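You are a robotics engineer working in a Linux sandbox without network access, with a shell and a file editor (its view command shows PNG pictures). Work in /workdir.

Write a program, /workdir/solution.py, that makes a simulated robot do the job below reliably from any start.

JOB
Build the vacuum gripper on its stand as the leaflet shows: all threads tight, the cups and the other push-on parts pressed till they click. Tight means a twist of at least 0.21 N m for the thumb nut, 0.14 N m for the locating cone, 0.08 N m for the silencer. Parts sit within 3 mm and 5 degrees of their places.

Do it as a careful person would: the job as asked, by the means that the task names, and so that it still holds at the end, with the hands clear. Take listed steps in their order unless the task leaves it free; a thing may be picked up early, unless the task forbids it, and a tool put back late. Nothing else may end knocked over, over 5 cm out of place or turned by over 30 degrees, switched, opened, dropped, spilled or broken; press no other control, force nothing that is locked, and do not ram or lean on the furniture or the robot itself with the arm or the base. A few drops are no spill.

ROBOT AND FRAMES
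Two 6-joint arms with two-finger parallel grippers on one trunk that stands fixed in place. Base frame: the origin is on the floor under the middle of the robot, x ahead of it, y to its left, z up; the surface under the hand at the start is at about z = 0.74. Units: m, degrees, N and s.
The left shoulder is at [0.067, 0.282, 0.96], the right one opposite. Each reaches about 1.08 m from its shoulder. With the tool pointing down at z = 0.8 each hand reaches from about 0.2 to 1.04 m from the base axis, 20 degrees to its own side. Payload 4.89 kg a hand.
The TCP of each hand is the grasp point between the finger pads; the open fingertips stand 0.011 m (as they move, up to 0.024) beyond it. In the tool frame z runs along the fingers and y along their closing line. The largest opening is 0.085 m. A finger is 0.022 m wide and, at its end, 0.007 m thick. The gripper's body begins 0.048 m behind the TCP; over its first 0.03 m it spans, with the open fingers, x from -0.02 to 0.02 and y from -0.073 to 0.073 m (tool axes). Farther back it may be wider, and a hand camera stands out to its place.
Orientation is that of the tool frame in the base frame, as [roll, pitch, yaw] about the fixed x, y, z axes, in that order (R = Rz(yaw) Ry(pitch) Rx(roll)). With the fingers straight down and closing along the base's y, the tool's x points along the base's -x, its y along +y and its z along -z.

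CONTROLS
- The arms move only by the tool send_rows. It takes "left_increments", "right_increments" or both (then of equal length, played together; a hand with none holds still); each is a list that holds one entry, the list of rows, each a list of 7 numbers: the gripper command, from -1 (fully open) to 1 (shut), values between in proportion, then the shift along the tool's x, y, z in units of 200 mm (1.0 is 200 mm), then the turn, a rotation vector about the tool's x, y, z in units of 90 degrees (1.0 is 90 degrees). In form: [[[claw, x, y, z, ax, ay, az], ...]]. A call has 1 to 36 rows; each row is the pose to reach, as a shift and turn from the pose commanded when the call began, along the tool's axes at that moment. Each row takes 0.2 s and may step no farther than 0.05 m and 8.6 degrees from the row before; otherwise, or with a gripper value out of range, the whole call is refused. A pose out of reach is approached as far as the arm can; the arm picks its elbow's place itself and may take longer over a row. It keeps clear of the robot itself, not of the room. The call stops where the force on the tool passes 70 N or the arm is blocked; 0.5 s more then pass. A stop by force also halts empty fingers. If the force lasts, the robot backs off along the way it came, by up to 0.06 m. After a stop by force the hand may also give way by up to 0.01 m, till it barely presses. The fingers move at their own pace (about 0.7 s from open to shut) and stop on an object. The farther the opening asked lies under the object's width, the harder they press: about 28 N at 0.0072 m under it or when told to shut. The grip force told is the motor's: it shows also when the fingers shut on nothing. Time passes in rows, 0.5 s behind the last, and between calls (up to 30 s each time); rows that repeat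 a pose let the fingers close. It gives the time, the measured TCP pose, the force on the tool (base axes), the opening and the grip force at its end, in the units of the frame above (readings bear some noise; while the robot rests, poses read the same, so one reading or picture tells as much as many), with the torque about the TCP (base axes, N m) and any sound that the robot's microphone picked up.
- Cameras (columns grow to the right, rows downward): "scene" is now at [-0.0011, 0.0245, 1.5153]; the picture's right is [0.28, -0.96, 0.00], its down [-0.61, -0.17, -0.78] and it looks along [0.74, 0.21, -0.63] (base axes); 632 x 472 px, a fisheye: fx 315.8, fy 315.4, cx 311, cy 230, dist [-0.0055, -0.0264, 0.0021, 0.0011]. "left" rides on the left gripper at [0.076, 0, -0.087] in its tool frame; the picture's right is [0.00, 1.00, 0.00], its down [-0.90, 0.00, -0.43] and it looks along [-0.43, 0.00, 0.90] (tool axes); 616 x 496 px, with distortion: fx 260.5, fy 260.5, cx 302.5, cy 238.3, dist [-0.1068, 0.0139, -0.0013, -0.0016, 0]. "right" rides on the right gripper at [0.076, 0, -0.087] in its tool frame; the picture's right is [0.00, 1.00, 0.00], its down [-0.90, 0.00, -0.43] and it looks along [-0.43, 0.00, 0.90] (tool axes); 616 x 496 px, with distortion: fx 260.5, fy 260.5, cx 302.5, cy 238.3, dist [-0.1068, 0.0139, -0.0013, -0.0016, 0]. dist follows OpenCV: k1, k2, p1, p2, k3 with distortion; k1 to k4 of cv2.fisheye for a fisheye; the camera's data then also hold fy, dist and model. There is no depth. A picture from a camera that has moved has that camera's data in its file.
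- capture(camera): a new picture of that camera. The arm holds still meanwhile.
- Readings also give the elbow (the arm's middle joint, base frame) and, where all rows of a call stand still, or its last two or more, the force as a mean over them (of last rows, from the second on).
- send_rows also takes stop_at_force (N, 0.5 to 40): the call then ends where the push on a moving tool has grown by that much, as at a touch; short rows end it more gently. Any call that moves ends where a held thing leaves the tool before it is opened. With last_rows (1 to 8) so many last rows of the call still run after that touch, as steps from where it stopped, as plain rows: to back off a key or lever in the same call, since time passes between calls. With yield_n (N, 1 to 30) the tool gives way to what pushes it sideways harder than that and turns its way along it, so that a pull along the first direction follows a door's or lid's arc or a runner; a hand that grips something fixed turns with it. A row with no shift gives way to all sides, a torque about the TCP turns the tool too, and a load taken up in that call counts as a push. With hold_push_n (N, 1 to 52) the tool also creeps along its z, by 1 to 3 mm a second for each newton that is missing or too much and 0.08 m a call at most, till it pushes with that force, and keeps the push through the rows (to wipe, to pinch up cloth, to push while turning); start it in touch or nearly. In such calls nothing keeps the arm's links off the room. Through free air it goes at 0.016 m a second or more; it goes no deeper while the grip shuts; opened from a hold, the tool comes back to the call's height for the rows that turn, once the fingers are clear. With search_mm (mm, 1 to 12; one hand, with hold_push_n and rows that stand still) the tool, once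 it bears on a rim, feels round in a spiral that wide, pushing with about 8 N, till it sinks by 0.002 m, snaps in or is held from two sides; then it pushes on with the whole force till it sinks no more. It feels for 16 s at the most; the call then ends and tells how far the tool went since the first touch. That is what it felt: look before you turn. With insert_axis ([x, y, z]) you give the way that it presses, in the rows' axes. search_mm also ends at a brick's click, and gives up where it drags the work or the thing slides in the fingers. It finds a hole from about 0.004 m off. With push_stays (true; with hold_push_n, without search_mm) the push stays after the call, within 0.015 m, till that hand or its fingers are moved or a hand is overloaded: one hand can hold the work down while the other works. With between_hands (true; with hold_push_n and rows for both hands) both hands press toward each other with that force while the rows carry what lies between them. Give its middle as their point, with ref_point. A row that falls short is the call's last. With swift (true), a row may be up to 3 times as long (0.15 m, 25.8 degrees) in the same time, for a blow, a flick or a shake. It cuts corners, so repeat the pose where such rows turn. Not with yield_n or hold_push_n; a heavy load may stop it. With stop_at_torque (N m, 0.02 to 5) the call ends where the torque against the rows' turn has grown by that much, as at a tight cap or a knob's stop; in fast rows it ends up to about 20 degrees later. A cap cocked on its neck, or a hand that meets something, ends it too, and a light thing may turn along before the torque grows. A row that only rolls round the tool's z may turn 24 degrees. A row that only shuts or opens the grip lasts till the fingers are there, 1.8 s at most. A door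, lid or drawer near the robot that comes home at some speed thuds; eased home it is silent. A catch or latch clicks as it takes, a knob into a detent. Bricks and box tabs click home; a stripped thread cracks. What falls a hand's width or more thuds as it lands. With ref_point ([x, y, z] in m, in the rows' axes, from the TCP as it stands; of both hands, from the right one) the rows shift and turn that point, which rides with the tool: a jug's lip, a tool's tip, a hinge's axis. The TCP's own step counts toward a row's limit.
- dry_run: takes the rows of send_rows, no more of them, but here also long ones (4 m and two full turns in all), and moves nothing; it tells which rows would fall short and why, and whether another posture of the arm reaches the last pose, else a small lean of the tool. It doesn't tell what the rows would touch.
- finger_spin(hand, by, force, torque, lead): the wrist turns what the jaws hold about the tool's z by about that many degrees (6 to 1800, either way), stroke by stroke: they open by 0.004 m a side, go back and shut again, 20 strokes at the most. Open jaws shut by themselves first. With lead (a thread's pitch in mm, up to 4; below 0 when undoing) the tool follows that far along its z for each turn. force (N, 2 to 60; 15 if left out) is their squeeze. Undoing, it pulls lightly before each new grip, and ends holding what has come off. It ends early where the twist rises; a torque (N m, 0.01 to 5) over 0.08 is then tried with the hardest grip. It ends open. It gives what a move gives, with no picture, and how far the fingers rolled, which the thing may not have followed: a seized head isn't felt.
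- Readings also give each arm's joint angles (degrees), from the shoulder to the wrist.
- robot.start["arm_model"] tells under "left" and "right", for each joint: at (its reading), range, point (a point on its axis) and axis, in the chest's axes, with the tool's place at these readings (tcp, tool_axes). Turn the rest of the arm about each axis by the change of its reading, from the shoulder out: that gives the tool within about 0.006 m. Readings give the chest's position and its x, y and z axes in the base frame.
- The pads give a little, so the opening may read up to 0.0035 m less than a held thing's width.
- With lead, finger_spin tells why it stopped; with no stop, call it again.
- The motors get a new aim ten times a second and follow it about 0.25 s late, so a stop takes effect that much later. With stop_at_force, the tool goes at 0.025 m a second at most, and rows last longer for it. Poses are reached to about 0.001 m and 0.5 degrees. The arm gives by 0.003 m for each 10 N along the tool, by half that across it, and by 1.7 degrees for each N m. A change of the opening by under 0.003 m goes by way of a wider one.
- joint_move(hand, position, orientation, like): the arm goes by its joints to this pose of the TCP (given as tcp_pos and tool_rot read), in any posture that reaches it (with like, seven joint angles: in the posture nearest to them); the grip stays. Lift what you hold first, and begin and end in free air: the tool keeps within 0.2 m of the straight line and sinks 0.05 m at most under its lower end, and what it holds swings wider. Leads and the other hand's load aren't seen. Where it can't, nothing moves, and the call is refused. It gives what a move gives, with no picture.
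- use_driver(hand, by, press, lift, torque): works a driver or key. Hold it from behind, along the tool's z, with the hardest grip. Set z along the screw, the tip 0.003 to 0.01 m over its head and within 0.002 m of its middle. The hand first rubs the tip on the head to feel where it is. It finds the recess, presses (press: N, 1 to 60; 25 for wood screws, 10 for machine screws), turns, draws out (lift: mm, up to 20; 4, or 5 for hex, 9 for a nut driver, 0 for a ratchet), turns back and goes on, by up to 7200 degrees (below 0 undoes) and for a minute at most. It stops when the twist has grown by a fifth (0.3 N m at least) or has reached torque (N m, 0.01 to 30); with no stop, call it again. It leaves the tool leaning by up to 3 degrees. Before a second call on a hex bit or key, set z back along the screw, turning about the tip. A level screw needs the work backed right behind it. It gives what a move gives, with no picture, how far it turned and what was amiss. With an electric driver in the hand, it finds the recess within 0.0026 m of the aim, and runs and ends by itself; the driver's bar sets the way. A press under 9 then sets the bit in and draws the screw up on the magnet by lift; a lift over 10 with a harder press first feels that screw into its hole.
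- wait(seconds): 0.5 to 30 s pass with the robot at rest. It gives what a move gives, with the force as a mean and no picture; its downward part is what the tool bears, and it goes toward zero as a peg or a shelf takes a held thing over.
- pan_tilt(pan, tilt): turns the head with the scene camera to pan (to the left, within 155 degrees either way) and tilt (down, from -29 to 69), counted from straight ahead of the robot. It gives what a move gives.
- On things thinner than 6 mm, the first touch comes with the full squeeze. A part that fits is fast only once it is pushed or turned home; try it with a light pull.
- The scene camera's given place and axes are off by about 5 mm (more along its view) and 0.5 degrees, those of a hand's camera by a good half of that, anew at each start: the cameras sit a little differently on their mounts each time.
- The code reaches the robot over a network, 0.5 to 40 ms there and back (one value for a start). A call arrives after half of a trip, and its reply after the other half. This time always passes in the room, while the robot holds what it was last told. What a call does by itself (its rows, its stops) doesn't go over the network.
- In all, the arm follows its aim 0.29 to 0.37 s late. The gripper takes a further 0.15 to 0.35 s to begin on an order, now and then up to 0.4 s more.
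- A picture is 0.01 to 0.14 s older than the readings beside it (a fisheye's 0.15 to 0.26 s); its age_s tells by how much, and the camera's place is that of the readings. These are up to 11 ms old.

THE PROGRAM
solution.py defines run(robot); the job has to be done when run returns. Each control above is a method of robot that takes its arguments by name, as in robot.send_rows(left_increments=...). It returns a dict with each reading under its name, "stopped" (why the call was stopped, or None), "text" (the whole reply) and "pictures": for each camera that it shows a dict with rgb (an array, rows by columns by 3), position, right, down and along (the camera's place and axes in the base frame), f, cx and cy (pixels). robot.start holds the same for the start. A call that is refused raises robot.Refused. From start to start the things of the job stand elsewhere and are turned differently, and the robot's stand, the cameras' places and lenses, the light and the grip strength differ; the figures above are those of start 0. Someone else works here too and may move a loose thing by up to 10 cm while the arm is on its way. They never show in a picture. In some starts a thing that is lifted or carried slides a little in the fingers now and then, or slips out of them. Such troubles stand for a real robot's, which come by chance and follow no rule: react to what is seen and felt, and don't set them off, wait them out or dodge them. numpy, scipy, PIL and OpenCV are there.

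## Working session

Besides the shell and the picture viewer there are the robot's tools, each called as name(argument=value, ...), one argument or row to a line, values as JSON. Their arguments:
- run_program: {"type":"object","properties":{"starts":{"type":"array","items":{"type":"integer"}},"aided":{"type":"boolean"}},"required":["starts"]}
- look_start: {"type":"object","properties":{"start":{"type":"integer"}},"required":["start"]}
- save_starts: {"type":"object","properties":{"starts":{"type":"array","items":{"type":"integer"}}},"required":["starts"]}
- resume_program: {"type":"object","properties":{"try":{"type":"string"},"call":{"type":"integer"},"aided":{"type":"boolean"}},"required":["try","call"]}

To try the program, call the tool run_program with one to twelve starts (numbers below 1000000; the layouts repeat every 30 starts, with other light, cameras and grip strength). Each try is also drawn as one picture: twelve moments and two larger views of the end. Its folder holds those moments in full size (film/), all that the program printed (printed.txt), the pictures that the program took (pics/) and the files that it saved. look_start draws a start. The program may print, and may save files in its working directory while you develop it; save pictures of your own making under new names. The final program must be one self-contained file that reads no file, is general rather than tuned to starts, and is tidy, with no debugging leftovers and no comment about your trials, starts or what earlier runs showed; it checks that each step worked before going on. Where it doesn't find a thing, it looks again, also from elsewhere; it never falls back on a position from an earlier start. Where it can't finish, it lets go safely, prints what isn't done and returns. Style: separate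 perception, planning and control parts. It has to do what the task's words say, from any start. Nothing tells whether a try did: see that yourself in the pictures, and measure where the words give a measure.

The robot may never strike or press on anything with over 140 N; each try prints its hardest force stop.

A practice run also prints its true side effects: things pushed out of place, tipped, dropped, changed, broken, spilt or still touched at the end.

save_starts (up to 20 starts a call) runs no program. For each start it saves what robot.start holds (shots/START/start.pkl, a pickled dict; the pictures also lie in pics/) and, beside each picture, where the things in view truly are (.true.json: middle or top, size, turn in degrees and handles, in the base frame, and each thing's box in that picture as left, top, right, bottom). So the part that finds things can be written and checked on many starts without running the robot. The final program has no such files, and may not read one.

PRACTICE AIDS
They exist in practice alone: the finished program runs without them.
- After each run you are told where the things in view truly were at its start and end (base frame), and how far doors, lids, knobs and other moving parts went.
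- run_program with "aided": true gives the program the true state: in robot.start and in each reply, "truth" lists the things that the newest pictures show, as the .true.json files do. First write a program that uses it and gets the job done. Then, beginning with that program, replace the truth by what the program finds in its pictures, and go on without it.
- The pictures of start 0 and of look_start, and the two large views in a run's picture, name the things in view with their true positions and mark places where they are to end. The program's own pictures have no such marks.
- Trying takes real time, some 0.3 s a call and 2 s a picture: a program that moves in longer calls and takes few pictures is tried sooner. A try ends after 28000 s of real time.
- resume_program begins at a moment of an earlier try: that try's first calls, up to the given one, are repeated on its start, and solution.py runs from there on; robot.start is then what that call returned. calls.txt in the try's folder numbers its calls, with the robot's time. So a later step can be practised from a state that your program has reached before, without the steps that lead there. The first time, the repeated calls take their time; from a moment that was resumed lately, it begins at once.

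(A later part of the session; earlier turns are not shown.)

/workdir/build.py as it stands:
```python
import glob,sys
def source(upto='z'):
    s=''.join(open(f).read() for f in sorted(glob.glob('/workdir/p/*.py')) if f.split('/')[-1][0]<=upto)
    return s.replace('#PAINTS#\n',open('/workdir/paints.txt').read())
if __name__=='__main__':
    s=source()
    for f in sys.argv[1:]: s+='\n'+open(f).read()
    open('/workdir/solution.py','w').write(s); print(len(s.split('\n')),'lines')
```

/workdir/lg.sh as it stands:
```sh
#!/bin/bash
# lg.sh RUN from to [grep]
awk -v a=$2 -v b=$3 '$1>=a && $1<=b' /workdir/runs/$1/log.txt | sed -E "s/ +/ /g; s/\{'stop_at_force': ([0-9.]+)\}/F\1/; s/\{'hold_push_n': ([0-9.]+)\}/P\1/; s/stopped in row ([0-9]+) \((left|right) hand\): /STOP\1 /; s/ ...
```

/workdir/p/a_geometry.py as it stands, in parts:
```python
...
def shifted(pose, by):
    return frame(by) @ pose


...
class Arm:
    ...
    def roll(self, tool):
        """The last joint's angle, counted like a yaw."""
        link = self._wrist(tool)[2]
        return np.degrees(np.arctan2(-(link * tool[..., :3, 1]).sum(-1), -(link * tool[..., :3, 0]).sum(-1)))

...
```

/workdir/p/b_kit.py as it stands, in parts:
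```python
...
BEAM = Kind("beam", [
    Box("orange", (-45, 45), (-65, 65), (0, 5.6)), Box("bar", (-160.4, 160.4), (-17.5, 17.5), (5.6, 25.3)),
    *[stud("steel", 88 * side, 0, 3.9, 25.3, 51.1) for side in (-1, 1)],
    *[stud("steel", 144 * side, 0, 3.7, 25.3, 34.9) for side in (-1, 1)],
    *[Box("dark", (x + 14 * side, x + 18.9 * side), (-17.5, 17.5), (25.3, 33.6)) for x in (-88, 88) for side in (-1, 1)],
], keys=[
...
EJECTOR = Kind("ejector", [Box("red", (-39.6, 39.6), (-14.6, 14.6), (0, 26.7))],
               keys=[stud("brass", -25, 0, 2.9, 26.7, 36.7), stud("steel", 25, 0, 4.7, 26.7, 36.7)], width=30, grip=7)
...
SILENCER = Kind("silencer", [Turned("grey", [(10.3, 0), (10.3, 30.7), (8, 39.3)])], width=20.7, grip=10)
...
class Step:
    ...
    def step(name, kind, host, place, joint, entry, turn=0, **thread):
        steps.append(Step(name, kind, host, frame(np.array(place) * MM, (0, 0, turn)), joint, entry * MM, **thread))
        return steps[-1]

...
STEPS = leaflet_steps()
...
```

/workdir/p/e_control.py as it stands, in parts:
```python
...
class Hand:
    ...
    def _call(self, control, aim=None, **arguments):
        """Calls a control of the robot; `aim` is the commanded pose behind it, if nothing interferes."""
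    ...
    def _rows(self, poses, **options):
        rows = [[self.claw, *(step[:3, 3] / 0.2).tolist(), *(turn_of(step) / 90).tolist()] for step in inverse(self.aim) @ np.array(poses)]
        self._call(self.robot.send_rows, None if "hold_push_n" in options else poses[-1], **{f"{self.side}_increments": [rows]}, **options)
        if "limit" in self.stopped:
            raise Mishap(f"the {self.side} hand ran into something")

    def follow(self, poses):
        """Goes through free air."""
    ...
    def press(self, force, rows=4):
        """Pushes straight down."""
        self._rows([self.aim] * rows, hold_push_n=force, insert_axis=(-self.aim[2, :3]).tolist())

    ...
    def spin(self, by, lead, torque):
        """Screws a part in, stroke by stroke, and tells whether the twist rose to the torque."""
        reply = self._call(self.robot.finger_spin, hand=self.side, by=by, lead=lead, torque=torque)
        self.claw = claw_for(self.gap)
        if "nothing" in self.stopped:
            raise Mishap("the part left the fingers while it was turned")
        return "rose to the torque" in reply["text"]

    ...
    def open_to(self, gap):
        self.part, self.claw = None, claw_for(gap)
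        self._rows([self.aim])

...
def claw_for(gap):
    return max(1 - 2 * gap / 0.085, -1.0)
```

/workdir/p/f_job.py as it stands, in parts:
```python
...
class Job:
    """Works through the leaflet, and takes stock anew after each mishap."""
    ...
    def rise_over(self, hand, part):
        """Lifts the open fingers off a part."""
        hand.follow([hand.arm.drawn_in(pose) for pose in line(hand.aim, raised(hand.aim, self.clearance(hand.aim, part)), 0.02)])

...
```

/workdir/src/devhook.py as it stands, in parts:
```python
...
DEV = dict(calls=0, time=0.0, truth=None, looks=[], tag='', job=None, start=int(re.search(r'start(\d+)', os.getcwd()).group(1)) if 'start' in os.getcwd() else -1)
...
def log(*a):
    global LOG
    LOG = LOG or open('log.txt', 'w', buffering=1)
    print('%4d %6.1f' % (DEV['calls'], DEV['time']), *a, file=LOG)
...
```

View /workdir/v/leaf0.png

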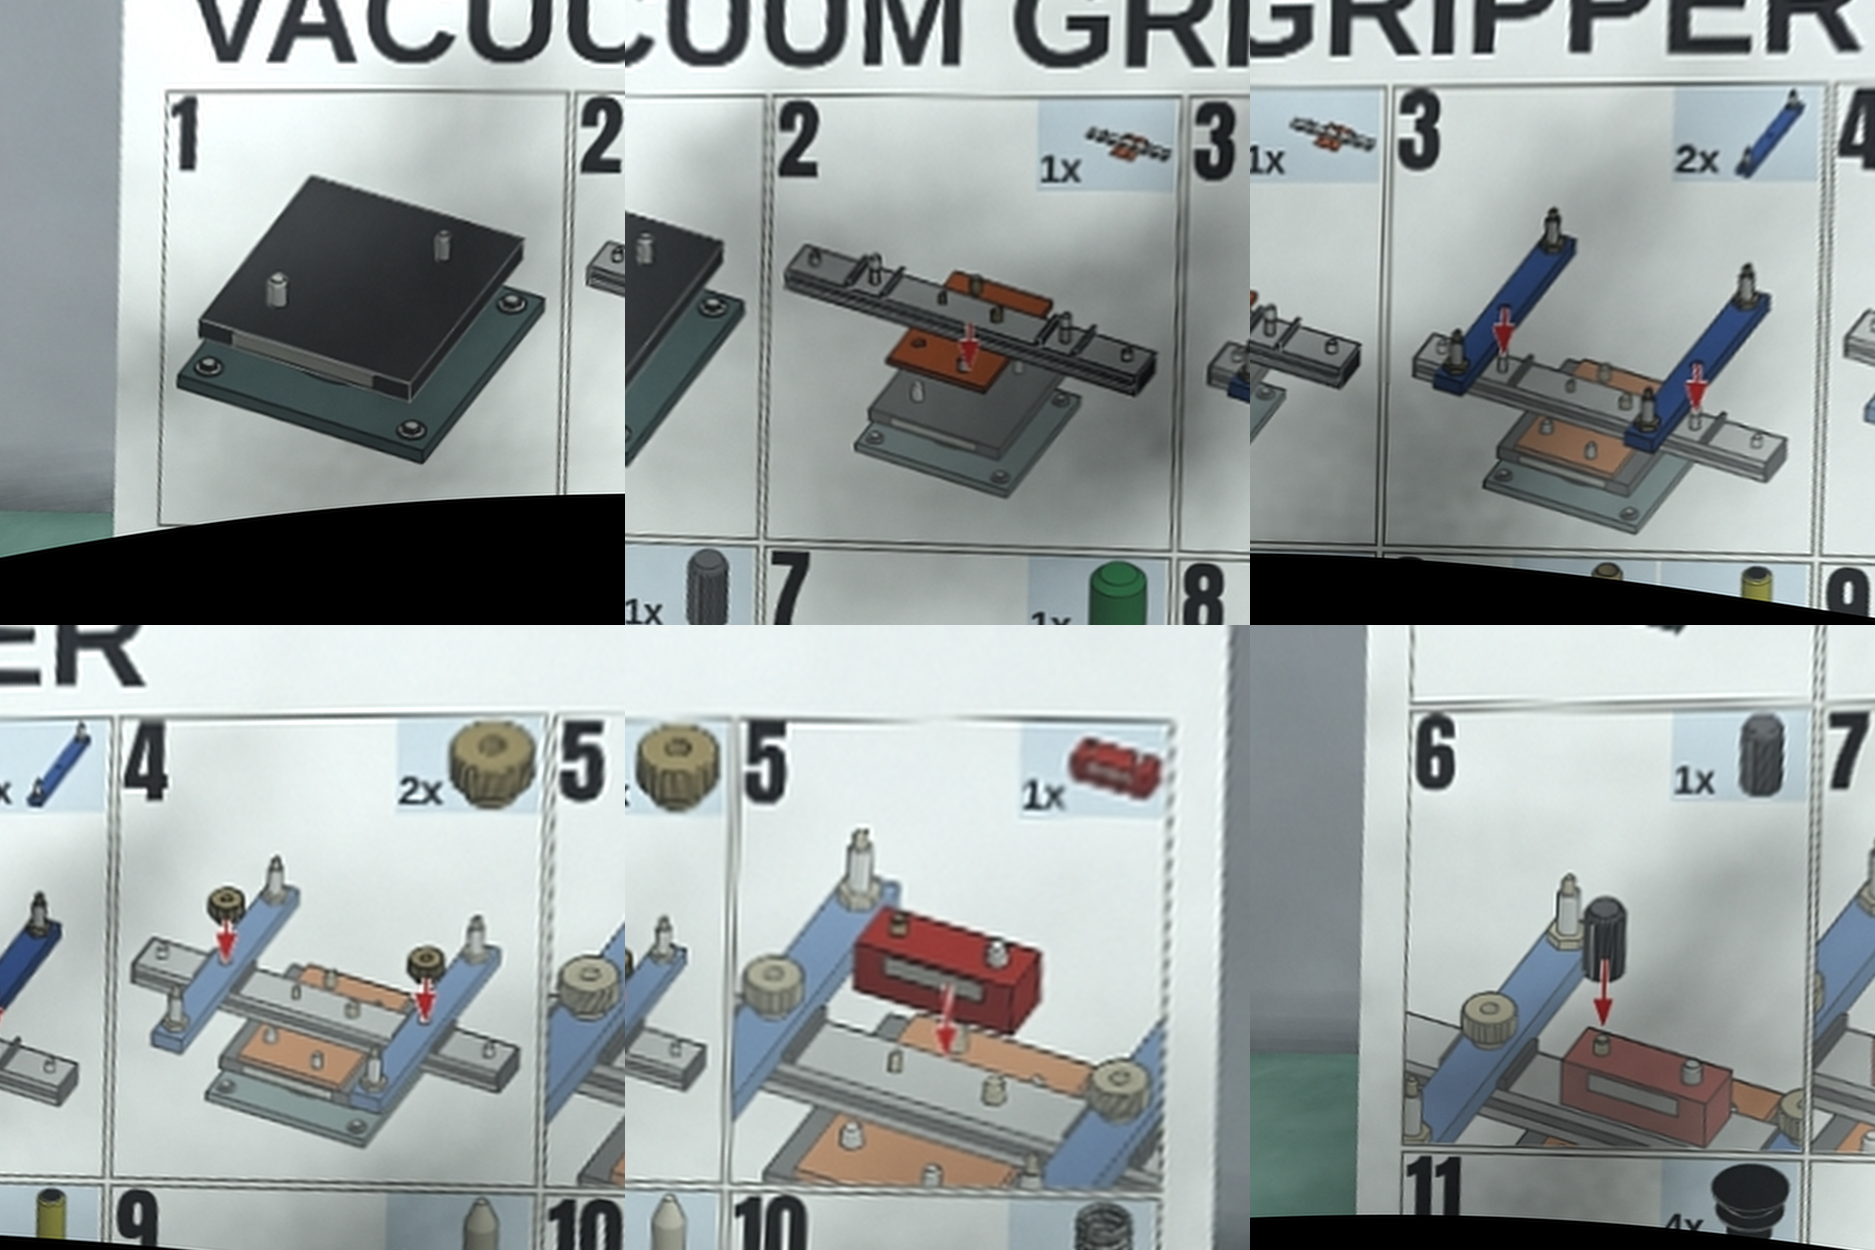

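```bash
cd /workdir; ./lg.sh 020_start60 244 392
```

```text
 244 475.1 . l 1 d[ 1.2 -0.6 14.8] f [-0.4 -0.2 -1.0] mz 0.0 g 27.8 
 245 476.4 . l 11 F3.0 d[ 1.1 -0.4 12.2] f [0.9 0.1 0.5] mz -0.02 g 27.8  STOP4 F
 246 477.9 . l 4 P4 d[ 1.2 -0.4 12.1] f [0.2 0.2 2.9] mz 0.0 g 27.8 
 247 478.8 . l 1 d[ 1. -0.4 12.7] f [0.3 0.1 -1.0] mz -0.01 g 27.8 
 248 479.7 . l 1 d[-1. 0. 12.6] f [0.0 0.4 -0.8] mz -0.04 g 27.8 
 249 481.5 . l 11 F3.0 d[-1. 0.6 7.6] f [0.6 1.0 0.7] mz 0.01 g 27.8  STOP6 F
 249 481.5 fasten
 250 483.0 . l 4 P4 d[-1. 0.6 7.6] f [0.1 0.3 3.5] mz -0.05 g 27.8 
 251 485.9 . l 11 P4 d[ 1.3 -0.3 6.8] f [-1.2 2.9 1.3] mz 0.03 g 27.8 
 252 488.8 . l 11 P4 d[-1.2 -0.3 6.1] f [-1.3 2.2 1.8] mz 0.01 g 27.8 
 253 490.5 . l 1 [854.6 137.6 859.7] f [-0.6 -0.2 -0.7] mz 0.05 g 36.5 
 254 492.3 . l 6 [855.2 136.5 858.2] f [-1.2 -0.4 0.7] mz 0.04 g 36.5 
 255 494.3 . l 6 [854.7 137.2 858.6] f [0.7 -0.3 0.3] mz 0.01 g 37.2 
 256 561.2 . l finger_spin [855.1 138.9 855.3] f [-1.0 -0.3 -0.3] mz 0.02 g 41.4 fingers rolled: 1080.0 strokes: 7
 257 631.4 . l finger_spin [855. 138.3 852.9] f [0.7 0.7 -0.5] mz -0.03 g 41.4 fingers rolled: 802.0 strokes: 7 stopped: TIGHT
 258 632.5 . l 2 [854.3 138.1 875.2] f [0.1 0.1 0.3] mz -0.01 g 41.4 
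 258 632.5 inspect
 260 633.5 >> inspect left thumb nut ev 0.28 match 0.36 [ 0.1 -0.1 1. ] [-0.2 0.5 0. ]
 260 633.5 built left thumb nut tb [ 0.2 -0.2] foot 0 yaw 77.0/-170.8 tilt 0
 260 633.5 STEP right thumb nut cpu 144
 260 633.5 take thumb nut [ 763. -371. 740.] tilt 0 'right' 0 False False) cost 0.2 to right thumb nut
 261 638.9 . l 19 [ 452.9 601.2 1050.5] f [0.1 0.6 -0.2] mz -0.01 g 41.4 
 262 642.3 . r 13 [ 763.5 -370.9 842.2] f [1.2 0.5 -0.7] mz 0.0 g 36.8 
 265 644.6 . r 2 [ 763.2 -370.4 790.4] f [-0.8 0.1 1.2] mz -0.03 g 36.8 
 266 646.2 . r 5 F4 [ 764.6 -371.4 768.2] f [-0.2 -0.1 0.5] mz 0.03 g 36.8 
 266 646.2 close moved [ 0.3 -0.4 -0. ] tb [0.3 1.1] foot -0 yaw -78.0/-50.3 tilt 0
 267 647.5 . r 1 [ 764.4 -371.4 767.9] f [-0.1 -0.9 -0.7] mz -0.01 g 27.7 
 267 647.5 mate
 268 652.3 . r 20 d[ -39.9 -141.1 28.2] f [-0.7 0.8 -1.0] mz 0.01 g 27.7 
 269 655.4 . r 12 d[-0.3 -1.2 31.6] f [0.7 -0.5 -0.5] mz 0.03 g 27.7 
 271 656.4 load moved [-0. -0. -0.4] [-0. -0.2 0. ] tb [ 0.7 -0.1] foot 1 yaw 122.0/149.6 tilt 0 | host tb [-0. -0.3] foot 0 yaw -90.0/-90.4 tilt 0
 272 658.5 . r 5 F3.0 d[ 0.8 0.4 15.6] f [0.0 -0.2 -0.2] mz 0.01 g 27.7 
 273 659.4 . r 1 d[ 0.8 0.3 14.4] f [0.5 0.9 -0.4] mz -0.01 g 27.7 
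 274 660.3 . r 1 d[-0.6 -0. 14.2] f [0.7 -0.6 -0.8] mz 0.0 g 27.7 
 275 661.2 . r 1 d[-0.3 0. 13.7] f [0.1 -0.1 -0.7] mz -0.01 g 27.7 
 276 663.1 . r 11 F3.0 d[0.1 0.1 7.6] f [0.1 -0.5 0.0] mz 0.01 g 27.7  STOP7 F
 276 663.1 fasten
 277 664.6 . r 4 P4 d[0.2 0. 7.6] f [-0.4 0.3 2.8] mz 0.0 g 27.7 
 278 667.3 . r 10 P4 d[ 0.2 -0.4 6.8] f [3.6 -1.2 2.8] mz 0.06 g 27.7 
 279 670.0 . r 10 P4 d[ 0.1 -0.4 6.5] f [-1.1 -1.8 3.0] mz 0.02 g 27.7 
 280 671.7 . r 1 [853.8 -38.3 859.4] f [0.6 -0.3 -0.2] mz -0.01 g 36.4 
 281 673.5 . r 6 [853.8 -36.6 858. ] f [0.4 0.2 1.0] mz -0.04 g 36.4 
 282 675.4 . r 6 [853.6 -37.3 857.4] f [-0.1 1.1 0.7] mz -0.03 g 36.4 
 283 742.3 . r finger_spin [854. -39. 854.4] f [-0.2 0.1 0.0] mz -0.01 g 41.6 fingers rolled: 1080.0 strokes: 7
 284 813.9 . r finger_spin [854.8 -37.8 851.5] f [-0.2 0.3 -0.3] mz 0.03 g 41.6 fingers rolled: 815.0 strokes: 7 stopped: TIGHT
 285 815.0 . r 2 [855.1 -37.7 875.1] f [-0.1 0.8 0.8] mz -0.01 g 41.6 
 285 815.0 inspect
 287 816.0 >> inspect right thumb nut ev 0.30 match 0.36 [ 0.1 -0. 1.1] [ 0.3 0.7 -0. ]
 287 816.0 built right thumb nut tb [-0.2 -0.2] foot 0 yaw 102.0/-143.0 tilt 0
 287 816.0 STEP ejector cpu 146
 287 816.0 take ejector [ 695. -247. 740.] tilt 0 'left' 5 True False) cost 0.3 to ejector
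 288 821.7 . r 20 [ 449.8 -599.6 1052.8] f [-0.3 0.4 0.1] mz -0.01 g 41.6 
 289 822.5 . r 1 [ 450.1 -599.6 1052.9] f [-0.2 -0.4 0.3] mz 0.02 g 41.6 
 290 827.7 . l 20 [ 662. -135.6 870.5] f [-0.2 0.4 0.3] mz 0.0 g 38.7 
 291 829.1 . l 4 [ 695.6 -244.6 844.1] f [-0.1 0.5 0.1] mz 0.03 g 38.7 
 294 831.2 . l 1 [ 695.2 -246.1 809.1] f [0.2 -0.6 0.3] mz 0.01 g 38.7 
 295 833.5 . l 8 F4 [ 696.5 -245.7 772.1] f [-0.3 -0.4 -0.1] mz 0.0 g 38.7 
 295 833.5 close moved [0.6 0.3 0. ] tb [ 0.1 -0. ] foot -0 yaw 118.0/118.4 tilt 0
 296 834.8 . l 1 [ 696.6 -245.8 773.9] f [-0.9 -0.6 2.9] mz -0.01 g 30.2 
 296 834.8 mate
 297 839.6 . l 20 d[-40.3 -77.6 63.8] f [0.8 -0.9 -1.4] mz -0.03 g 30.2 
 298 842.0 . l 9 d[-1. 1.5 29.5] f [-0.7 0.1 -1.5] mz 0.03 g 30.2 
 300 843.1 load moved [-0.2 -0.1 -0.4] [0. 0. 0.1] tb [ 0.1 -0.6] foot 1 yaw -90.0/-90.5 tilt 2 | host tb [-0. -0.2] foot 0 yaw -91.0/-90.6 tilt 0
 301 845.5 . l 5 F3.0 d[ 0.3 0.3 13.4] f [-0.1 0.1 -1.6] mz 0.0 g 30.2 
 302 846.4 . l 1 d[ 0.6 -0.8 13.1] f [0.5 1.3 -1.3] mz -0.01 g 30.2 
 303 847.2 . l 1 d[ 0.3 0.1 12.3] f [-0.1 0.5 -2.0] mz -0.01 g 30.2 
 304 848.1 . l 1 d[-0.3 0.2 11.6] f [-0.5 -0.2 -2.9] mz -0.01 g 30.2 
 305 849.9 . l 10 F3.0 d[-0.6 -0.2 7.1] f [-0.3 0.7 -1.5] mz 0.02 g 30.2  STOP6 F
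 305 849.9 fasten
 306 851.4 . l 4 P5 d[-0.1 -0.3 0. ] f [1.6 0.1 2.5] mz -0.06 g 30.2  heard: snap
 307 852.7 . l 1 [853.9 49.4 844. ] f [0.4 0.7 0.2] mz -0.02 g 38.8 
 308 853.8 . l 2 [854.9 49.8 877. ] f [0.1 0.2 0.2] mz -0.03 g 38.8 
 308 853.8 inspect
 310 854.8 >> inspect ejector ev 0.62 match 0.45 [ 0.5 -0.1 1.4] [ 0. -0.1 0.1]
 310 854.8 built ejector tb [ 0.5 -0.7] foot 0 yaw -90.0/-90.7 tilt 0
 310 854.8 STEP silencer cpu 148
 310 854.8 take silencer [ 768. -416. 740.] tilt 0 'right' 0 False False) cost 4.8 to [ 720. -180. 740.]
 311 861.7 . l 20 [ 450.1 599.8 1047.1] f [-0.3 -0.5 0.4] mz -0.03 g 38.8 
 312 862.6 . l 1 [ 450.6 599.9 1047.4] f [0.9 -0.1 -0.6] mz 0.01 g 38.8 
 313 865.9 . r 12 [ 768.5 -413.2 846.1] f [0.3 0.0 -0.5] mz 0.01 g 29.4 
 316 868.1 . r 1 [ 767.6 -413.5 813.5] f [-0.2 0.6 0.8] mz -0.01 g 29.4 
 317 868.9 . r 1 [ 767.9 -415.8 812.6] f [0.0 -1.0 -0.9] mz 0.01 g 29.4 
 318 871.2 . r 8 F4 [ 769.1 -418.2 774.7] f [0.5 -0.6 -0.2] mz 0.03 g 29.4 
 318 871.2 close moved [ 0.3 0.4 -0. ] 
 319 872.5 . r 1 [ 769.1 -418.1 774.6] f [-0.7 0.8 0.3] mz 0.01 g 20.8 
 319 872.5 lower
 320 876.1 . r 14 d[-134.6 -255.5 -17.9] f [0.4 -0.3 -0.2] mz 0.02 g 20.8 
 322 877.1 load moved [ 0.4 0.1 -0. ] [-0. -0.6 -0. ] | host 
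 323 881.0 . r 15 F4 d[-133.4 -257.6 -91.1] f [0.1 -0.1 -0.1] mz 0.02 g 20.8 
 324 883.1 . r 8 F3.0 d[-134. -257.9 -98. ] f [0.4 0.1 0.2] mz -0.01 g 20.8  STOP8 F
 325 884.4 . r 1 [ 722.1 -182. 774.6] f [-0.5 -0.8 -0.8] mz 0.0 g 29.9 
 326 885.5 . r 2 [ 721.7 -181. 811.9] f [-0.3 -0.2 -0.2] mz -0.01 g 29.9 
 328 886.5 STEP silencer cpu 150
 328 886.5 take silencer [ 721. -182. 740.] tilt 0 'left' 0 False False) cost 0.0 to silencer
 329 892.1 . r 17 [ 452.7 -600.6 1052.2] f [0.4 0.6 0.6] mz -0.01 g 29.9 
 330 897.1 . l 20 [ 698.7 -110.5 861.4] f [0.2 -0.8 -0.2] mz 0.0 g 29.8 
 331 898.8 . l 5 [ 722.7 -182. 839.7] f [-0.3 0.4 -0.6] mz -0.01 g 29.8 
 334 900.9 . l 1 [ 722.1 -181.5 806.5] f [-0.6 -0.9 0.4] mz 0.02 g 29.8 
 335 901.8 . l 1 [ 722.4 -182.5 808.7] f [-0.3 0.5 -0.3] mz -0.01 g 29.8 
 336 902.8 . l 1 [ 721.4 -182.3 810.8] f [0.3 0.4 0.1] mz -0.01 g 29.8 
 337 905.1 . l 8 F4 [ 722.6 -181.9 773.6] f [-0.1 -0.2 0.9] mz -0.04 g 29.8 
 337 905.1 close moved [ 0.3 -0.4 0. ] 
 338 906.4 . l 1 [ 722.7 -181.9 773.7] f [0.3 0.6 0.3] mz 0.02 g 20.8 
 338 906.4 mate
 339 911.2 . l 20 d[-49.6 -95.2 36.8] f [0.4 -0.4 0.9] mz -0.02 g 20.8 
 340 914.1 . l 11 d[ 0.2 1.8 29.9] f [-0.3 -0.5 -1.7] mz 0.01 g 20.8 
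 342 915.1 load moved [-0.3 0.1 0. ] [-0.1 -0.5 0. ] | host tb [ 0.2 -0. ] foot 0 yaw -90.0/-90.5 tilt 0
 343 917.7 . l 5 F3.0 d[-0.9 -0. 13.3] f [-0.1 0.5 -0.3] mz 0.01 g 20.8 
 344 918.5 . l 1 d[-1. 0.1 12.1] f [-0.3 0.9 -0.1] mz -0.03 g 20.8 
 345 919.4 . l 1 d[ 0. 0.3 11.8] f [-0.6 0.4 -0.1] mz 0.0 g 20.8 
 346 921.0 . l 10 F3.0 d[ 0.3 -0.5 9.1] f [0.6 1.6 0.3] mz 0.0 g 20.8  STOP5 F
 347 922.5 . l 4 P4 d[ 0.4 -0.2 8.8] f [-1.5 0.8 4.0] mz 0.02 g 20.8 
 348 923.4 . l 1 d[ 0.4 -0.2 9.6] f [0.0 -0.2 -0.1] mz -0.02 g 20.8 
 349 924.3 . l 1 d[ 1.3 -0.8 10.1] f [-0.6 0.7 1.5] mz 0.0 g 20.8 
 350 925.1 . l 1 d[ 0.8 0.4 10.8] f [0.2 0.0 -0.3] mz -0.01 g 20.8 
 351 926.0 . l 1 d[ 1.3 -0.7 12.1] f [-0.9 -0.8 0.2] mz 0.03 g 20.8 
 352 926.9 . l 1 d[ 1.8 0.8 11.7] f [0.4 -0.5 -0.2] mz -0.01 g 20.8 
 353 927.8 . l 1 d[ 1. 0.1 13. ] f [0.2 -0.2 -0.9] mz 0.03 g 20.8 
 354 929.3 . l 10 F3.0 d[0.9 0.1 9.3] f [-0.6 0.2 0.5] mz 0.01 g 20.8  STOP5 F
 355 930.8 . l 4 P4 d[0.5 0.1 8.9] f [-1.6 1.4 3.1] mz -0.02 g 20.8 
 356 931.6 . l 1 d[ 1.3 0.3 10.2] f [-0.7 -0.6 0.1] mz -0.02 g 20.8 
 357 932.5 . l 1 d[-0.9 -0.5 11.5] f [-0.5 0.8 -0.6] mz 0.01 g 20.8 
 358 933.4 . l 1 d[-1.9 -0.6 11.5] f [-0.3 0.2 -0.3] mz 0.01 g 20.8 
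 359 934.3 . l 1 d[-0.9 -0.2 11.5] f [0.2 -0.5 0.6] mz 0.07 g 20.8 
 360 936.1 . l 10 F3.0 d[-0.7 0.6 4.9] f [-1.2 -0.1 -0.3] mz 0.02 g 20.8  STOP7 F
 360 936.1 fasten
 361 937.6 . l 4 P4 d[-0.7 0.6 4.9] f [-0.2 0.5 3.6] mz -0.02 g 20.4 
 362 940.5 . l 11 P4 d[0.2 0.2 4.7] f [2.7 -3.2 4.1] mz 0.01 g 20.4  heard: pop
 363 943.4 . l 11 P4 d[-0.2 0.6 4.1] f [-1.3 1.8 3.8] mz 0.05 g 20.4 
 364 944.7 . l 1 [853.5 75.9 873.8] f [0.1 -0.7 -0.1] mz -0.01 g 29.7 
 365 946.6 . l 6 [853.4 75.9 873.4] f [0.6 -0.1 -0.8] mz 0.02 g 29.7 
 366 948.5 . l 6 [853.6 76.2 873.4] f [0.5 -0.4 0.1] mz -0.01 g 29.7 
 367 1007.0 . l finger_spin [855.1 75.5 872.4] f [0.2 0.4 0.3] mz 0.01 g 31.9 fingers rolled: 757.0 strokes: 7 stopped: TIGHT
 368 1008.1 . l 2 [855.2 75.5 910.1] f [0.5 0.5 0.7] mz 0.0 g 31.9 
 368 1008.1 inspect
 370 1009.2 >> inspect silencer ev 0.06 match 0.59 [ 0. -0.3 2.6] [-0.1 0.7 -0. ]
 370 1009.2 built silencer 
 370 1009.2 STEP filter cpu 154
 370 1009.2 take filter [ 973. -397. 740.] tilt 0 'right' 5 False False) cost 0.7 to filter
 371 1016.0 . l 20 [ 451. 599.9 1047.2] f [0.4 -0.9 0.7] mz 0.0 g 31.9 
 372 1020.0 . r 16 [ 972.5 -393.6 841.7] f [0.0 0.0 -0.1] mz 0.0 g 35.0 
 375 1022.2 . r 1 [ 971.6 -393.9 806.3] f [0.4 -0.6 1.2] mz 0.0 g 35.0 
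 376 1023.2 . r 1 [ 970.9 -395.9 805.4] f [-0.8 -1.3 0.4] mz 0.02 g 35.0 
 377 1024.0 . r 1 [ 972.8 -397.5 804.3] f [0.1 0.2 -0.4] mz -0.01 g 35.0 
 378 1024.9 . r 1 [ 971.7 -397.8 804.3] f [0.1 0.1 -0.8] mz -0.02 g 35.0 
 379 1027.0 . r 7 F4 [ 971.7 -396.6 770.9] f [0.8 0.2 -0.2] mz 0.03 g 35.0 
 379 1027.0 close moved [-0.1 -0.1 0. ] 
 380 1028.5 . r 1 [ 971.6 -396.6 770.8] f [0.7 0.2 0.0] mz -0.01 g 25.7 
 380 1028.5 mate
 381 1033.5 . r 20 d[ 9.1 -28.6 44.9] f [-0.1 0.0 0.3] mz 0.0 g 25.7 
 382 1035.0 . r 4 d[ 0.7 0.8 29.2] f [-1.0 0.0 0.4] mz 0.03 g 25.7 
 384 1036.0 load moved [0.3 0.3 0.2] [-0.1 -0.7 0. ] | host tb [ 0.1 -0.1] foot 1 yaw -90.0/-90.4 tilt 0
 385 1038.5 . r 5 F3.0 d[-1.1 0.6 12.2] f [0.5 0.9 -0.3] mz 0.0 g 25.7 
 386 1039.4 . r 1 d[-1.2 0.5 12.1] f [-0.7 0.3 -0.1] mz 0.01 g 25.7 
 387 1040.2 . r 1 d[-0. -0.3 10.7] f [-0.3 -0.2 -0.3] mz 0.0 g 25.7 
 388 1042.8 . r 10 F3.0 d[ 0.8 -0.2 1.2] f [-1.3 1.3 -1.2] mz 0.0 g 25.7  heard: snap STOP10 F
 388 1042.8 fasten
 389 1044.1 . r 1 [854.4 23.9 870.9] f [0.2 -0.1 -0.3] mz 0.03 g 35.4 
 390 1045.2 . r 2 [854.7 23.3 904.4] f [0.4 0.1 0.0] mz 0.0 g 35.4 
 390 1045.2 inspect
 392 1046.2 >> inspect filter ev 0.44 match 0.58 [-0.2 -0.2 1.5] [ 0. -1.1 0. ]
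 392 1046.2 built filter 
 392 1046.2 STEP plug cpu 157
 392 1046.2 take plug [ 875. -199. 740.] tilt 0 'right' 0 False False) cost 5.1 to [ 720. -180. 740.]
```

```bash
cd /workdir; grep -n "pop\|snap" runs/020_start62/log.txt | cut -c1-170; n=$(grep "pop" runs/020_start62/log.txt | head -1 | awk '{print $1}'); ./lg.sh 020_start62 $((n-12)) $((n+12)); for r in runs/01[3-6]*; do grep -il "pop" $r/printed.txt; done
```

```text
410: 453  994.4     . r 4 {'hold_push_n': 9} [855.4 -50.5 842.6] d[0.2 0.5 1.5] f [-3.1, -0.5, 6.1] mz 0.01 g 29.7 right joints allow a turn about the tool's z of: [60.0,
435: 476 1029.3     . r 10 {'stop_at_force': 3.0} [856.2 -25.2 881.2] d[-0.3  0.5  7.4] f [-1.3, 0.6, -1.3] mz 0.01 g 20.8 right joints allow a turn about the tool's z of
470: 507 1138.5     . r 4 {'hold_push_n': 9} [854.9 -74.6 873. ] d[-0.   0.4  0.9] f [3.8, -1.5, 7.1] mz 0.0 g 25.9 right joints allow a turn about the tool's z of: [160.
496: 530 1174.4     . r 4 {'hold_push_n': 14} [901.9 -32.7 827.4] d[-0.5 -0.3  0.8] f [1.1, -1.0, 8.0] mz -0.03 g 20.9 right joints allow a turn about the tool's z of: [1
521: 553 1212.8     . r 4 {'hold_push_n': 5} [804.9 -67.1 830.1] d[-0.1 -0.2  0.2] f [-3.7, 0.7, 2.8] mz -0.01 g 17.5 right joints allow a turn about the tool's z of: [16
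723: 736 1648.5     . l 9 {'stop_at_force': 3.0} [941.1  38.8 889.3] d[0.2 0.1 0.9] f [0.3, 1.0, -0.6] mz -0.02 g 35.6 left joints allow a turn about the tool's z of: [17
750: 759 1686.1     . r 4 {'hold_push_n': 5} [765.3  40.1 884.3] d[-0.   0.   0.6] f [-3.6, -4.7, 3.2] mz 0.01 g 35.2 right joints allow a turn about the tool's z of: [17
772: 779 1718.3     . r 9 {'stop_at_force': 3.0} [ 757.  -136.6  888.4] d[ 0.1 -0.   0.6] f [-0.3, 1.6, -0.5] mz 0.05 g 36.2 right joints allow a turn about the tool's z 
800: 803 1755.2     . r 4 {'hold_push_n': 5} [ 943.1 -140.5  889.4] d[0.6 0.2 0.4] f [0.6, -0.2, 2.5] mz -0.03 g 36.0 right joints allow a turn about the tool's z of: [18
 464 1010.8 . r 8 F4 [ 712.9 -322.2 775.4] f [0.1 0.0 0.6] mz -0.02 g 29.5 
 464 1010.8 close moved [ 0.5 0.7 -0. ] tb [-0.3 0.1] foot -0 yaw -164.0/-0.6 tilt 0
 465 1012.1 . r 1 [ 711.6 -322.1 775.6] f [-0.6 0.4 0.8] mz -0.02 g 20.8 
 465 1012.1 mate
 466 1017.0 . r 20 d[ -51.4 -106.9 37. ] f [-1.0 -0.6 0.1] mz -0.04 g 20.8 
 467 1019.8 . r 11 d[ 0.5 -0.9 30.1] f [-0.2 0.3 -0.1] mz 0.03 g 20.8 
 469 1020.9 load moved [-0.5 0. -0.2] [ 0. -0.7 -0. ] tb [0.1 0.4] foot 0 yaw 5.0/168.7 tilt 0 | host tb [-0. 0.2] foot 0 yaw -90.0/-89.6 tilt 0
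 470 1023.2 . r 5 F3.0 d[-1.2 -0.5 12.7] f [0.6 -0.2 0.2] mz 0.0 g 20.8 
 471 1024.1 . r 1 d[-0.2 -0.7 11.8] f [0.3 0.1 -0.2] mz 0.03 g 20.8 
 472 1025.0 . r 1 d[-0.6 -0.4 12.1] f [-0.2 0.1 -0.3] mz 0.0 g 20.8 
 473 1025.9 . r 1 d[-0.5 -0.3 12.1] f [-0.3 0.6 -0.6] mz -0.01 g 20.8 
 474 1026.8 . r 1 d[ 0.6 0.7 12.1] f [-0.1 0.7 -0.1] mz 0.04 g 20.8 
 475 1027.7 . r 1 d[ 0.6 0.6 12.2] f [0.0 0.7 -0.4] mz -0.01 g 20.8 
 476 1029.3 . r 10 F3.0 d[-0.3 0.5 7.4] f [-1.3 0.6 -1.3] mz 0.01 g 20.8  heard: pop STOP5 F
 476 1029.3 fasten
 477 1030.8 . r 4 P4 d[0. 0.3 4.5] f [-0.5 -0.8 3.5] mz 0.02 g 20.8 
 478 1033.7 . r 11 P4 d[1.9 0.3 4.1] f [-6.9 0.7 2.4] mz 0.0 g 20.8 
 479 1036.6 . r 11 P4 d[ 0.2 -0.4 3.6] f [-0.3 1.5 2.5] mz 0.01 g 20.8 
 480 1037.9 . r 1 [856.3 -25.5 875.5] f [0.1 0.0 0.5] mz -0.04 g 29.5 
 481 1039.8 . r 6 [856.4 -24.6 875.3] f [0.6 -0.3 0.2] mz 0.01 g 29.5 
 482 1041.7 . r 6 [856.4 -24.7 875.2] f [0.5 -0.7 -0.1] mz 0.01 g 29.5 
 483 1102.4 . r finger_spin [854.3 -25.1 875.4] f [0.0 0.0 -0.1] mz -0.01 g 31.7 fingers rolled: 752.0 strokes: 7 stopped: TIGHT
 484 1103.5 . r 2 [853.5 -25.6 909. ] f [0.0 0.5 -0.2] mz -0.01 g 31.7 
 484 1103.5 inspect
 486 1104.5 >> inspect silencer ev -0.05 match 0.39 [0. 0.1 2.4] [-0.5 -0. 0. ]
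 486 1104.5 built silencer tb [-0.2 -0.3] foot 2 yaw 13.0/-143.0 tilt 0
 486 1104.5 STEP filter cpu 129
 486 1104.5 take filter [ 971. -557. 740.] tilt 0 'right' 5 False False) cost 0.4 to filter
 487 1111.2 . r 20 [ 969. -555.2 843.8] f [-0.1 -1.8 -0.4] mz -0.01 g 35.5 
runs/015_start0/printed.txt
```

```bash
cd /workdir; cat > src/exp_pop.py <<'EOF'

SHORT = [s for s in STEPS if s.kind in (BEAM, EJECTOR, SILENCER)]
Job.to_do = property(lambda self: [s for s in SHORT if s not in self.done])
def resnap(hand, forces=(5, 10, 16, 22)):
    hand.heard.clear()
    for f in forces:
        hand.press(f)
        if 'snap' in hand.heard: log('RESNAP', f); return True
    log('NO RESNAP'); return False
def relax(hand):
    for _ in range(3):
        f = hand.force - DEV['tare']
        hand.follow([shifted(hand.aim, f * (0.00012, 0.00012, 0.00025))])
def push_till_pop(hand, way, down=0, step=0.0004, limit=18):
    hand.heard.clear(); home = hand.aim; F = []
    for i in range(14):
        goal = shifted(hand.aim, np.array(way) * step)
        hand._rows([goal] * 2)
        F.append(np.round(hand.force - DEV['tare'], 1).tolist())
        if 'pop' in hand.heard or -np.dot(F[-1], way) > limit: break
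    log('PUSH', way, 'down', down, 'POP' if 'pop' in hand.heard else 'held', F[-4:])
    popped = 'pop' in hand.heard
    hand.follow([home])
    return popped
_fasten = Job.fasten
def fasten(self, hand, step):
    v = DEV['start'] % 4
    if step.kind is EJECTOR:
        DEV['tare'] = np.array([0, 0, -1.5])
        if 'snap' not in hand.heard: resnap(hand)
        if v < 2:
            for way in [(0, 0, 1), (1, 0, 0), (0, 1, 0), (0, 0, 1), (-1, 0, 0)]:
                relax(hand)
                if push_till_pop(hand, way): resnap(hand)
            relax(hand)
        hand.heard.append('snap')
    if step.kind is SILENCER:
        DEV['tare'] = np.array([0, 0, -0.2]); part = hand.part; hold = hand.hold
        log('HEARD', hand.heard)
        if v in (0, 2):
            hand.open_to(0.03); hand.roll(hand.arm.roll(hand.aim) - 60)
            for force, torque in ((4, 0.04), (15, 0.112)):
                r = hand._call(hand.robot.finger_spin, hand=hand.side, by=1800, lead=1.0, torque=torque, force=force); hand.claw = claw_for(hand.gap)
        else:
            hand.press(12); hand.roll(hand.arm.roll(hand.aim) + 160, 15, hold_push_n=12)
            hand.open_to(0.03); hand.roll(hand.arm.roll(hand.aim) - 60); hand.spin(1800, 1.0, 0.112)
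        log('HEARD', hand.heard)
        hand.claw = 1.0; hand._rows([hand.aim] * 5); relax(hand)
        if 'pop' in hand.heard: resnap(hand)
        for way, down in [((1, 0, 0), 0), ((0, 1, 0), 0), ((0, -1, 0), 0), ((0, 0, 1), 0), ((-1, 0, 0), 10), ((0, 1, 0), 10), ((0, -1, 0), 10)]:
            relax(hand)
            if down: hand.press(down)
            if push_till_pop(hand, way, down):
                if not resnap(hand): break
        relax(hand); hand.open_to(0.03); self.rise_over(hand, part)
        return
    _fasten(self, hand, step)
Job.fasten = fasten
EOF
python build.py src/devhook.py src/exp_pop.py
```

```text
1794 lines
```

run_program(
  starts=[60,61,62,63],
  aided=true,
)

```text
start 60: the program ran to its end; ended at 776 s after 452 calls; force stops 0; side effects: none; picture: runs/021_start60/film.png
truly, at the start (base frame, m): gripper beam middle [0.886, 0.223, 0.766], turned 28.0 degrees; cross arm middle [0.819, 0.397, 0.766], turned -89.0 degrees; coil spring middle [0.754, -0.093, 0.752], turned -35.0 degrees; coil spring middle [0.746, 0.023, 0.752], turned 106.0 degrees; cross arm middle [0.88, 0.476, 0.766], turned 101.0 degrees; coil spring middle [0.753, -0.054, 0.752], turned -11.0 degrees; coil spring middle [0.809, -0.096, 0.752], turned 6.0 degrees; thumb nut middle [0.764, -0.37, 0.75], turned -78.0 degrees; locating cone middle [0.825, -0.391, 0.775], turned 2.0 degrees; bellows cup middle [1.022, -0.104, 0.755], turned 116.0 degrees; bellows cup middle [1.003, -0.225, 0.755], turned -47.0 degrees; thumb nut middle [0.966, -0.047, 0.75], turned -74.0 degrees; locating cone middle [0.908, -0.133, 0.775], turned 163.0 degrees; bellows cup middle [0.645, -0.359, 0.755], turned -123.0 degrees; bellows cup middle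 [0.704, -0.094, 0.755], turned 91.0 degrees; vacuum ejector middle [0.696, -0.247, 0.759], turned 118.0 degrees
truly, at the end (base frame, m): gripper beam middle [0.855, 0.05, 0.811], turned -90.0 degrees; cross arm middle [0.819, 0.397, 0.766], turned -89.0 degrees; coil spring middle [0.754, -0.093, 0.752], turned -35.0 degrees; coil spring middle [0.746, 0.023, 0.752], turned 106.0 degrees; cross arm middle [0.88, 0.476, 0.766], turned 101.0 degrees; coil spring middle [0.8, -0.26, 0.752], turned -41.0 degrees; coil spring middle [0.881, -0.281, 0.752], turned -21.0 degrees; thumb nut middle [0.764, -0.37, 0.75], turned -78.0 degrees; locating cone middle [0.825, -0.391, 0.775], turned 2.0 degrees; bellows cup middle [1.022, -0.104, 0.755], turned 116.0 degrees; bellows cup middle [1.003, -0.225, 0.755], turned -47.0 degrees; thumb nut middle [0.74, 0.261, 0.75], turned -44.0 degrees; locating cone middle [0.908, -0.133, 0.775], turned 163.0 degrees; bellows cup middle [0.645, -0.359, 0.755], turned -123.0 degrees; bellows cup middle [0.704, -0.094, 0.755], turned 91.0 degrees; vacuum ejector middle [0.854, 0.049, 0.83], turned -90.0 degrees
The gripper is built.

start 61: the program ran to its end; ended at 676 s after 390 calls; force stops 0; side effects: none; picture: runs/021_start61/film.png
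truly, at the start (base frame, m): gripper beam middle [0.865, 0.3, 0.766], turned -2.0 degrees; cross arm middle [0.989, 0.405, 0.766], turned -89.0 degrees; coil spring middle [0.732, 0.043, 0.752], turned 114.0 degrees; coil spring middle [0.849, 0.191, 0.752], turned -125.0 degrees; cross arm middle [0.826, 0.513, 0.766], turned 86.0 degrees; coil spring middle [0.961, 0.175, 0.752], turned 178.0 degrees; coil spring middle [0.749, -0.414, 0.752], turned -168.0 degrees; thumb nut middle [0.67, -0.358, 0.75], turned -6.0 degrees; locating cone middle [0.895, -0.347, 0.775], turned -74.0 degrees; bellows cup middle [0.888, -0.101, 0.755], turned -176.0 degrees; bellows cup middle [1.119, -0.35, 0.755], turned 112.0 degrees; thumb nut middle [0.85, -0.298, 0.75], turned 139.0 degrees; locating cone middle [0.727, -0.234, 0.775], turned -152.0 degrees; bellows cup middle [1.053, -0.231, 0.755], turned -167.0 degrees; bellows cup middle [0.814, -0.504, 0.755], turned 147.0 degrees; vacuum ejector middle [0.959, -0.519, 0.759], turned -65.0 degrees
truly, at the end (base frame, m): gripper beam middle [0.855, 0.05, 0.811], turned -90.0 degrees; cross arm middle [0.989, 0.405, 0.766], turned -89.0 degrees; coil spring middle [0.732, 0.043, 0.752], turned 114.0 degrees; coil spring middle [0.739, 0.22, 0.752], turned -140.0 degrees; cross arm middle [0.826, 0.513, 0.766], turned 86.0 degrees; thumb nut middle [0.67, -0.358, 0.75], turned -6.0 degrees; locating cone middle [0.895, -0.347, 0.775], turned -74.0 degrees; bellows cup middle [0.759, -0.139, 0.755], turned -157.0 degrees; bellows cup middle [1.119, -0.35, 0.755], turned 112.0 degrees; locating cone middle [0.727, -0.234, 0.775], turned -152.0 degrees; bellows cup middle [1.053, -0.231, 0.755], turned -167.0 degrees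; bellows cup middle [0.814, -0.504, 0.755], turned 147.0 degrees; vacuum ejector middle [0.855, 0.05, 0.83], turned -89.0 degrees; silencer middle [0.669, -0.086, 0.751], turned 110.0 degrees; vacuum filter middle [1.044, -0.146, 0.757], turned -10.0 degrees; part sensor middle [0.808, -0.249, 0.768], turned 100.0 degrees
Taking stock again, because the silencer has left the fingers.
Taking stock again, because the right hand was stopped: stopped in row 2 (right hand): the held thing left the tool; the commanded pose is now the measured one.
Stopping, because no way was found to fit the silencer.
Not done: silencer.

start 62: the program ran to its end; ended at 599 s after 340 calls; force stops 0; side effects: none; picture: runs/021_start62/film.png
truly, at the start (base frame, m): gripper beam middle [0.853, 0.17, 0.766], turned -21.0 degrees; cross arm middle [0.755, 0.357, 0.766], turned 75.0 degrees; coil spring middle [0.656, 0.009, 0.752], turned 58.0 degrees; coil spring middle [0.703, -0.008, 0.752], turned -157.0 degrees; cross arm middle [0.767, 0.449, 0.766], turned 83.0 degrees; coil spring middle [0.651, -0.117, 0.752], turned -112.0 degrees; coil spring middle [0.911, -0.223, 0.752], turned 173.0 degrees; thumb nut middle [0.934, -0.382, 0.75], turned -29.0 degrees; locating cone middle [0.754, -0.519, 0.775], turned -121.0 degrees; bellows cup middle [0.731, -0.583, 0.755], turned -164.0 degrees; bellows cup middle [1.049, -0.347, 0.755], turned 118.0 degrees; thumb nut middle [0.956, -0.228, 0.75], turned 148.0 degrees; locating cone middle [1.09, -0.451, 0.775], turned -98.0 degrees; bellows cup middle [0.808, -0.18, 0.755], turned -106.0 degrees; bellows cup middle [0.7, -0.106, 0.755], turned -164.0 degrees; vacuum ejector middle [0.853, -0.43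, 0.759], turned -69.0 degrees
truly, at the end (base frame, m): gripper beam middle [0.855, -0.05, 0.811], turned -90.0 degrees; cross arm middle [0.755, 0.357, 0.766], turned 75.0 degrees; coil spring middle [0.656, 0.009, 0.752], turned 58.0 degrees; coil spring middle [0.703, -0.008, 0.752], turned -157.0 degrees; cross arm middle [0.767, 0.449, 0.766], turned 83.0 degrees; coil spring middle [0.651, -0.117, 0.752], turned -112.0 degrees; locating cone middle [0.754, -0.519, 0.775], turned -121.0 degrees; bellows cup middle [0.731, -0.583, 0.755], turned -164.0 degrees; bellows cup middle [1.049, -0.347, 0.755], turned 118.0 degrees; locating cone middle [1.09, -0.451, 0.775], turned -98.0 degrees; bellows cup middle [0.74, -0.239, 0.755], turned -70.0 degrees; bellows cup middle [0.7, -0.106, 0.755], turned -164.0 degrees; vacuum ejector middle [0.854, -0.05, 0.83], turned -90.0 degrees; silencer middle [0.854, -0.025, 0.859], turned 12.0 degrees; vacuum filter middle [0.97, -0.557, 0.757], turned -71.0 degrees; part sensor middle [0.954, -0.495, 0.768], turned 62.0 degrees
Taking stock again, because a silencer is no longer where it was.
The gripper is built.

start 63: the program ran to its end; ended at 617 s after 355 calls; force stops 0; side effects: none; picture: runs/021_start63/film.png
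truly, at the start (base frame, m): gripper beam middle [0.82, 0.108, 0.766], turned 1.0 degrees; cross arm middle [0.901, 0.274, 0.766], turned 104.0 degrees; coil spring middle [0.719, 0.011, 0.752], turned 74.0 degrees; coil spring middle [0.811, -0.24, 0.752], turned -98.0 degrees; cross arm middle [0.887, 0.491, 0.766], turned -51.0 degrees; coil spring middle [0.701, -0.174, 0.752], turned -144.0 degrees; thumb nut middle [0.734, -0.094, 0.75], turned 93.0 degrees; locating cone middle [0.707, -0.602, 0.775], turned 127.0 degrees; bellows cup middle [0.857, -0.5, 0.755], turned -74.0 degrees; bellows cup middle [0.681, -0.285, 0.755], turned -169.0 degrees; thumb nut middle [0.857, -0.245, 0.75], turned -85.0 degrees; locating cone middle [0.765, -0.532, 0.775], turned -94.0 degrees; bellows cup middle [0.737, -0.369, 0.755], turned 32.0 degrees; bellows cup middle [0.681, -0.436, 0.755], turned -51.0 degrees; vacuum ejector middle [1.073, -0.541, 0.759], turned -151.0 degrees; silencer middle [0.894, -0.192, 0.76], turned 164.0 degrees
truly, at the end (base frame, m): gripper beam middle [0.854, -0.051, 0.811], turned -90.0 degrees; cross arm middle [0.901, 0.274, 0.766], turned 104.0 degrees; coil spring middle [0.719, 0.011, 0.752], turned 74.0 degrees; coil spring middle [0.811, -0.24, 0.752], turned -98.0 degrees; cross arm middle [0.887, 0.491, 0.766], turned -51.0 degrees; coil spring middle [0.701, -0.174, 0.752], turned -144.0 degrees; thumb nut middle [0.734, -0.094, 0.75], turned 93.0 degrees; locating cone middle [0.707, -0.602, 0.775], turned 127.0 degrees; bellows cup middle [0.857, -0.5, 0.755], turned -74.0 degrees; bellows cup middle [0.681, -0.285, 0.755], turned -169.0 degrees; locating cone middle [0.765, -0.532, 0.775], turned -94.0 degrees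; bellows cup middle [0.737, -0.369, 0.755], turned 32.0 degrees; bellows cup middle [0.681, -0.436, 0.755], turned -51.0 degrees; vacuum ejector middle [0.854, -0.051, 0.831], turned -90.0 degrees; silencer middle [0.854, -0.026, 0.86], turned -36.0 degrees; vacuum filter middle [0.79, -0.198, 0.757], turned -93.0 degrees
The gripper is built.
```

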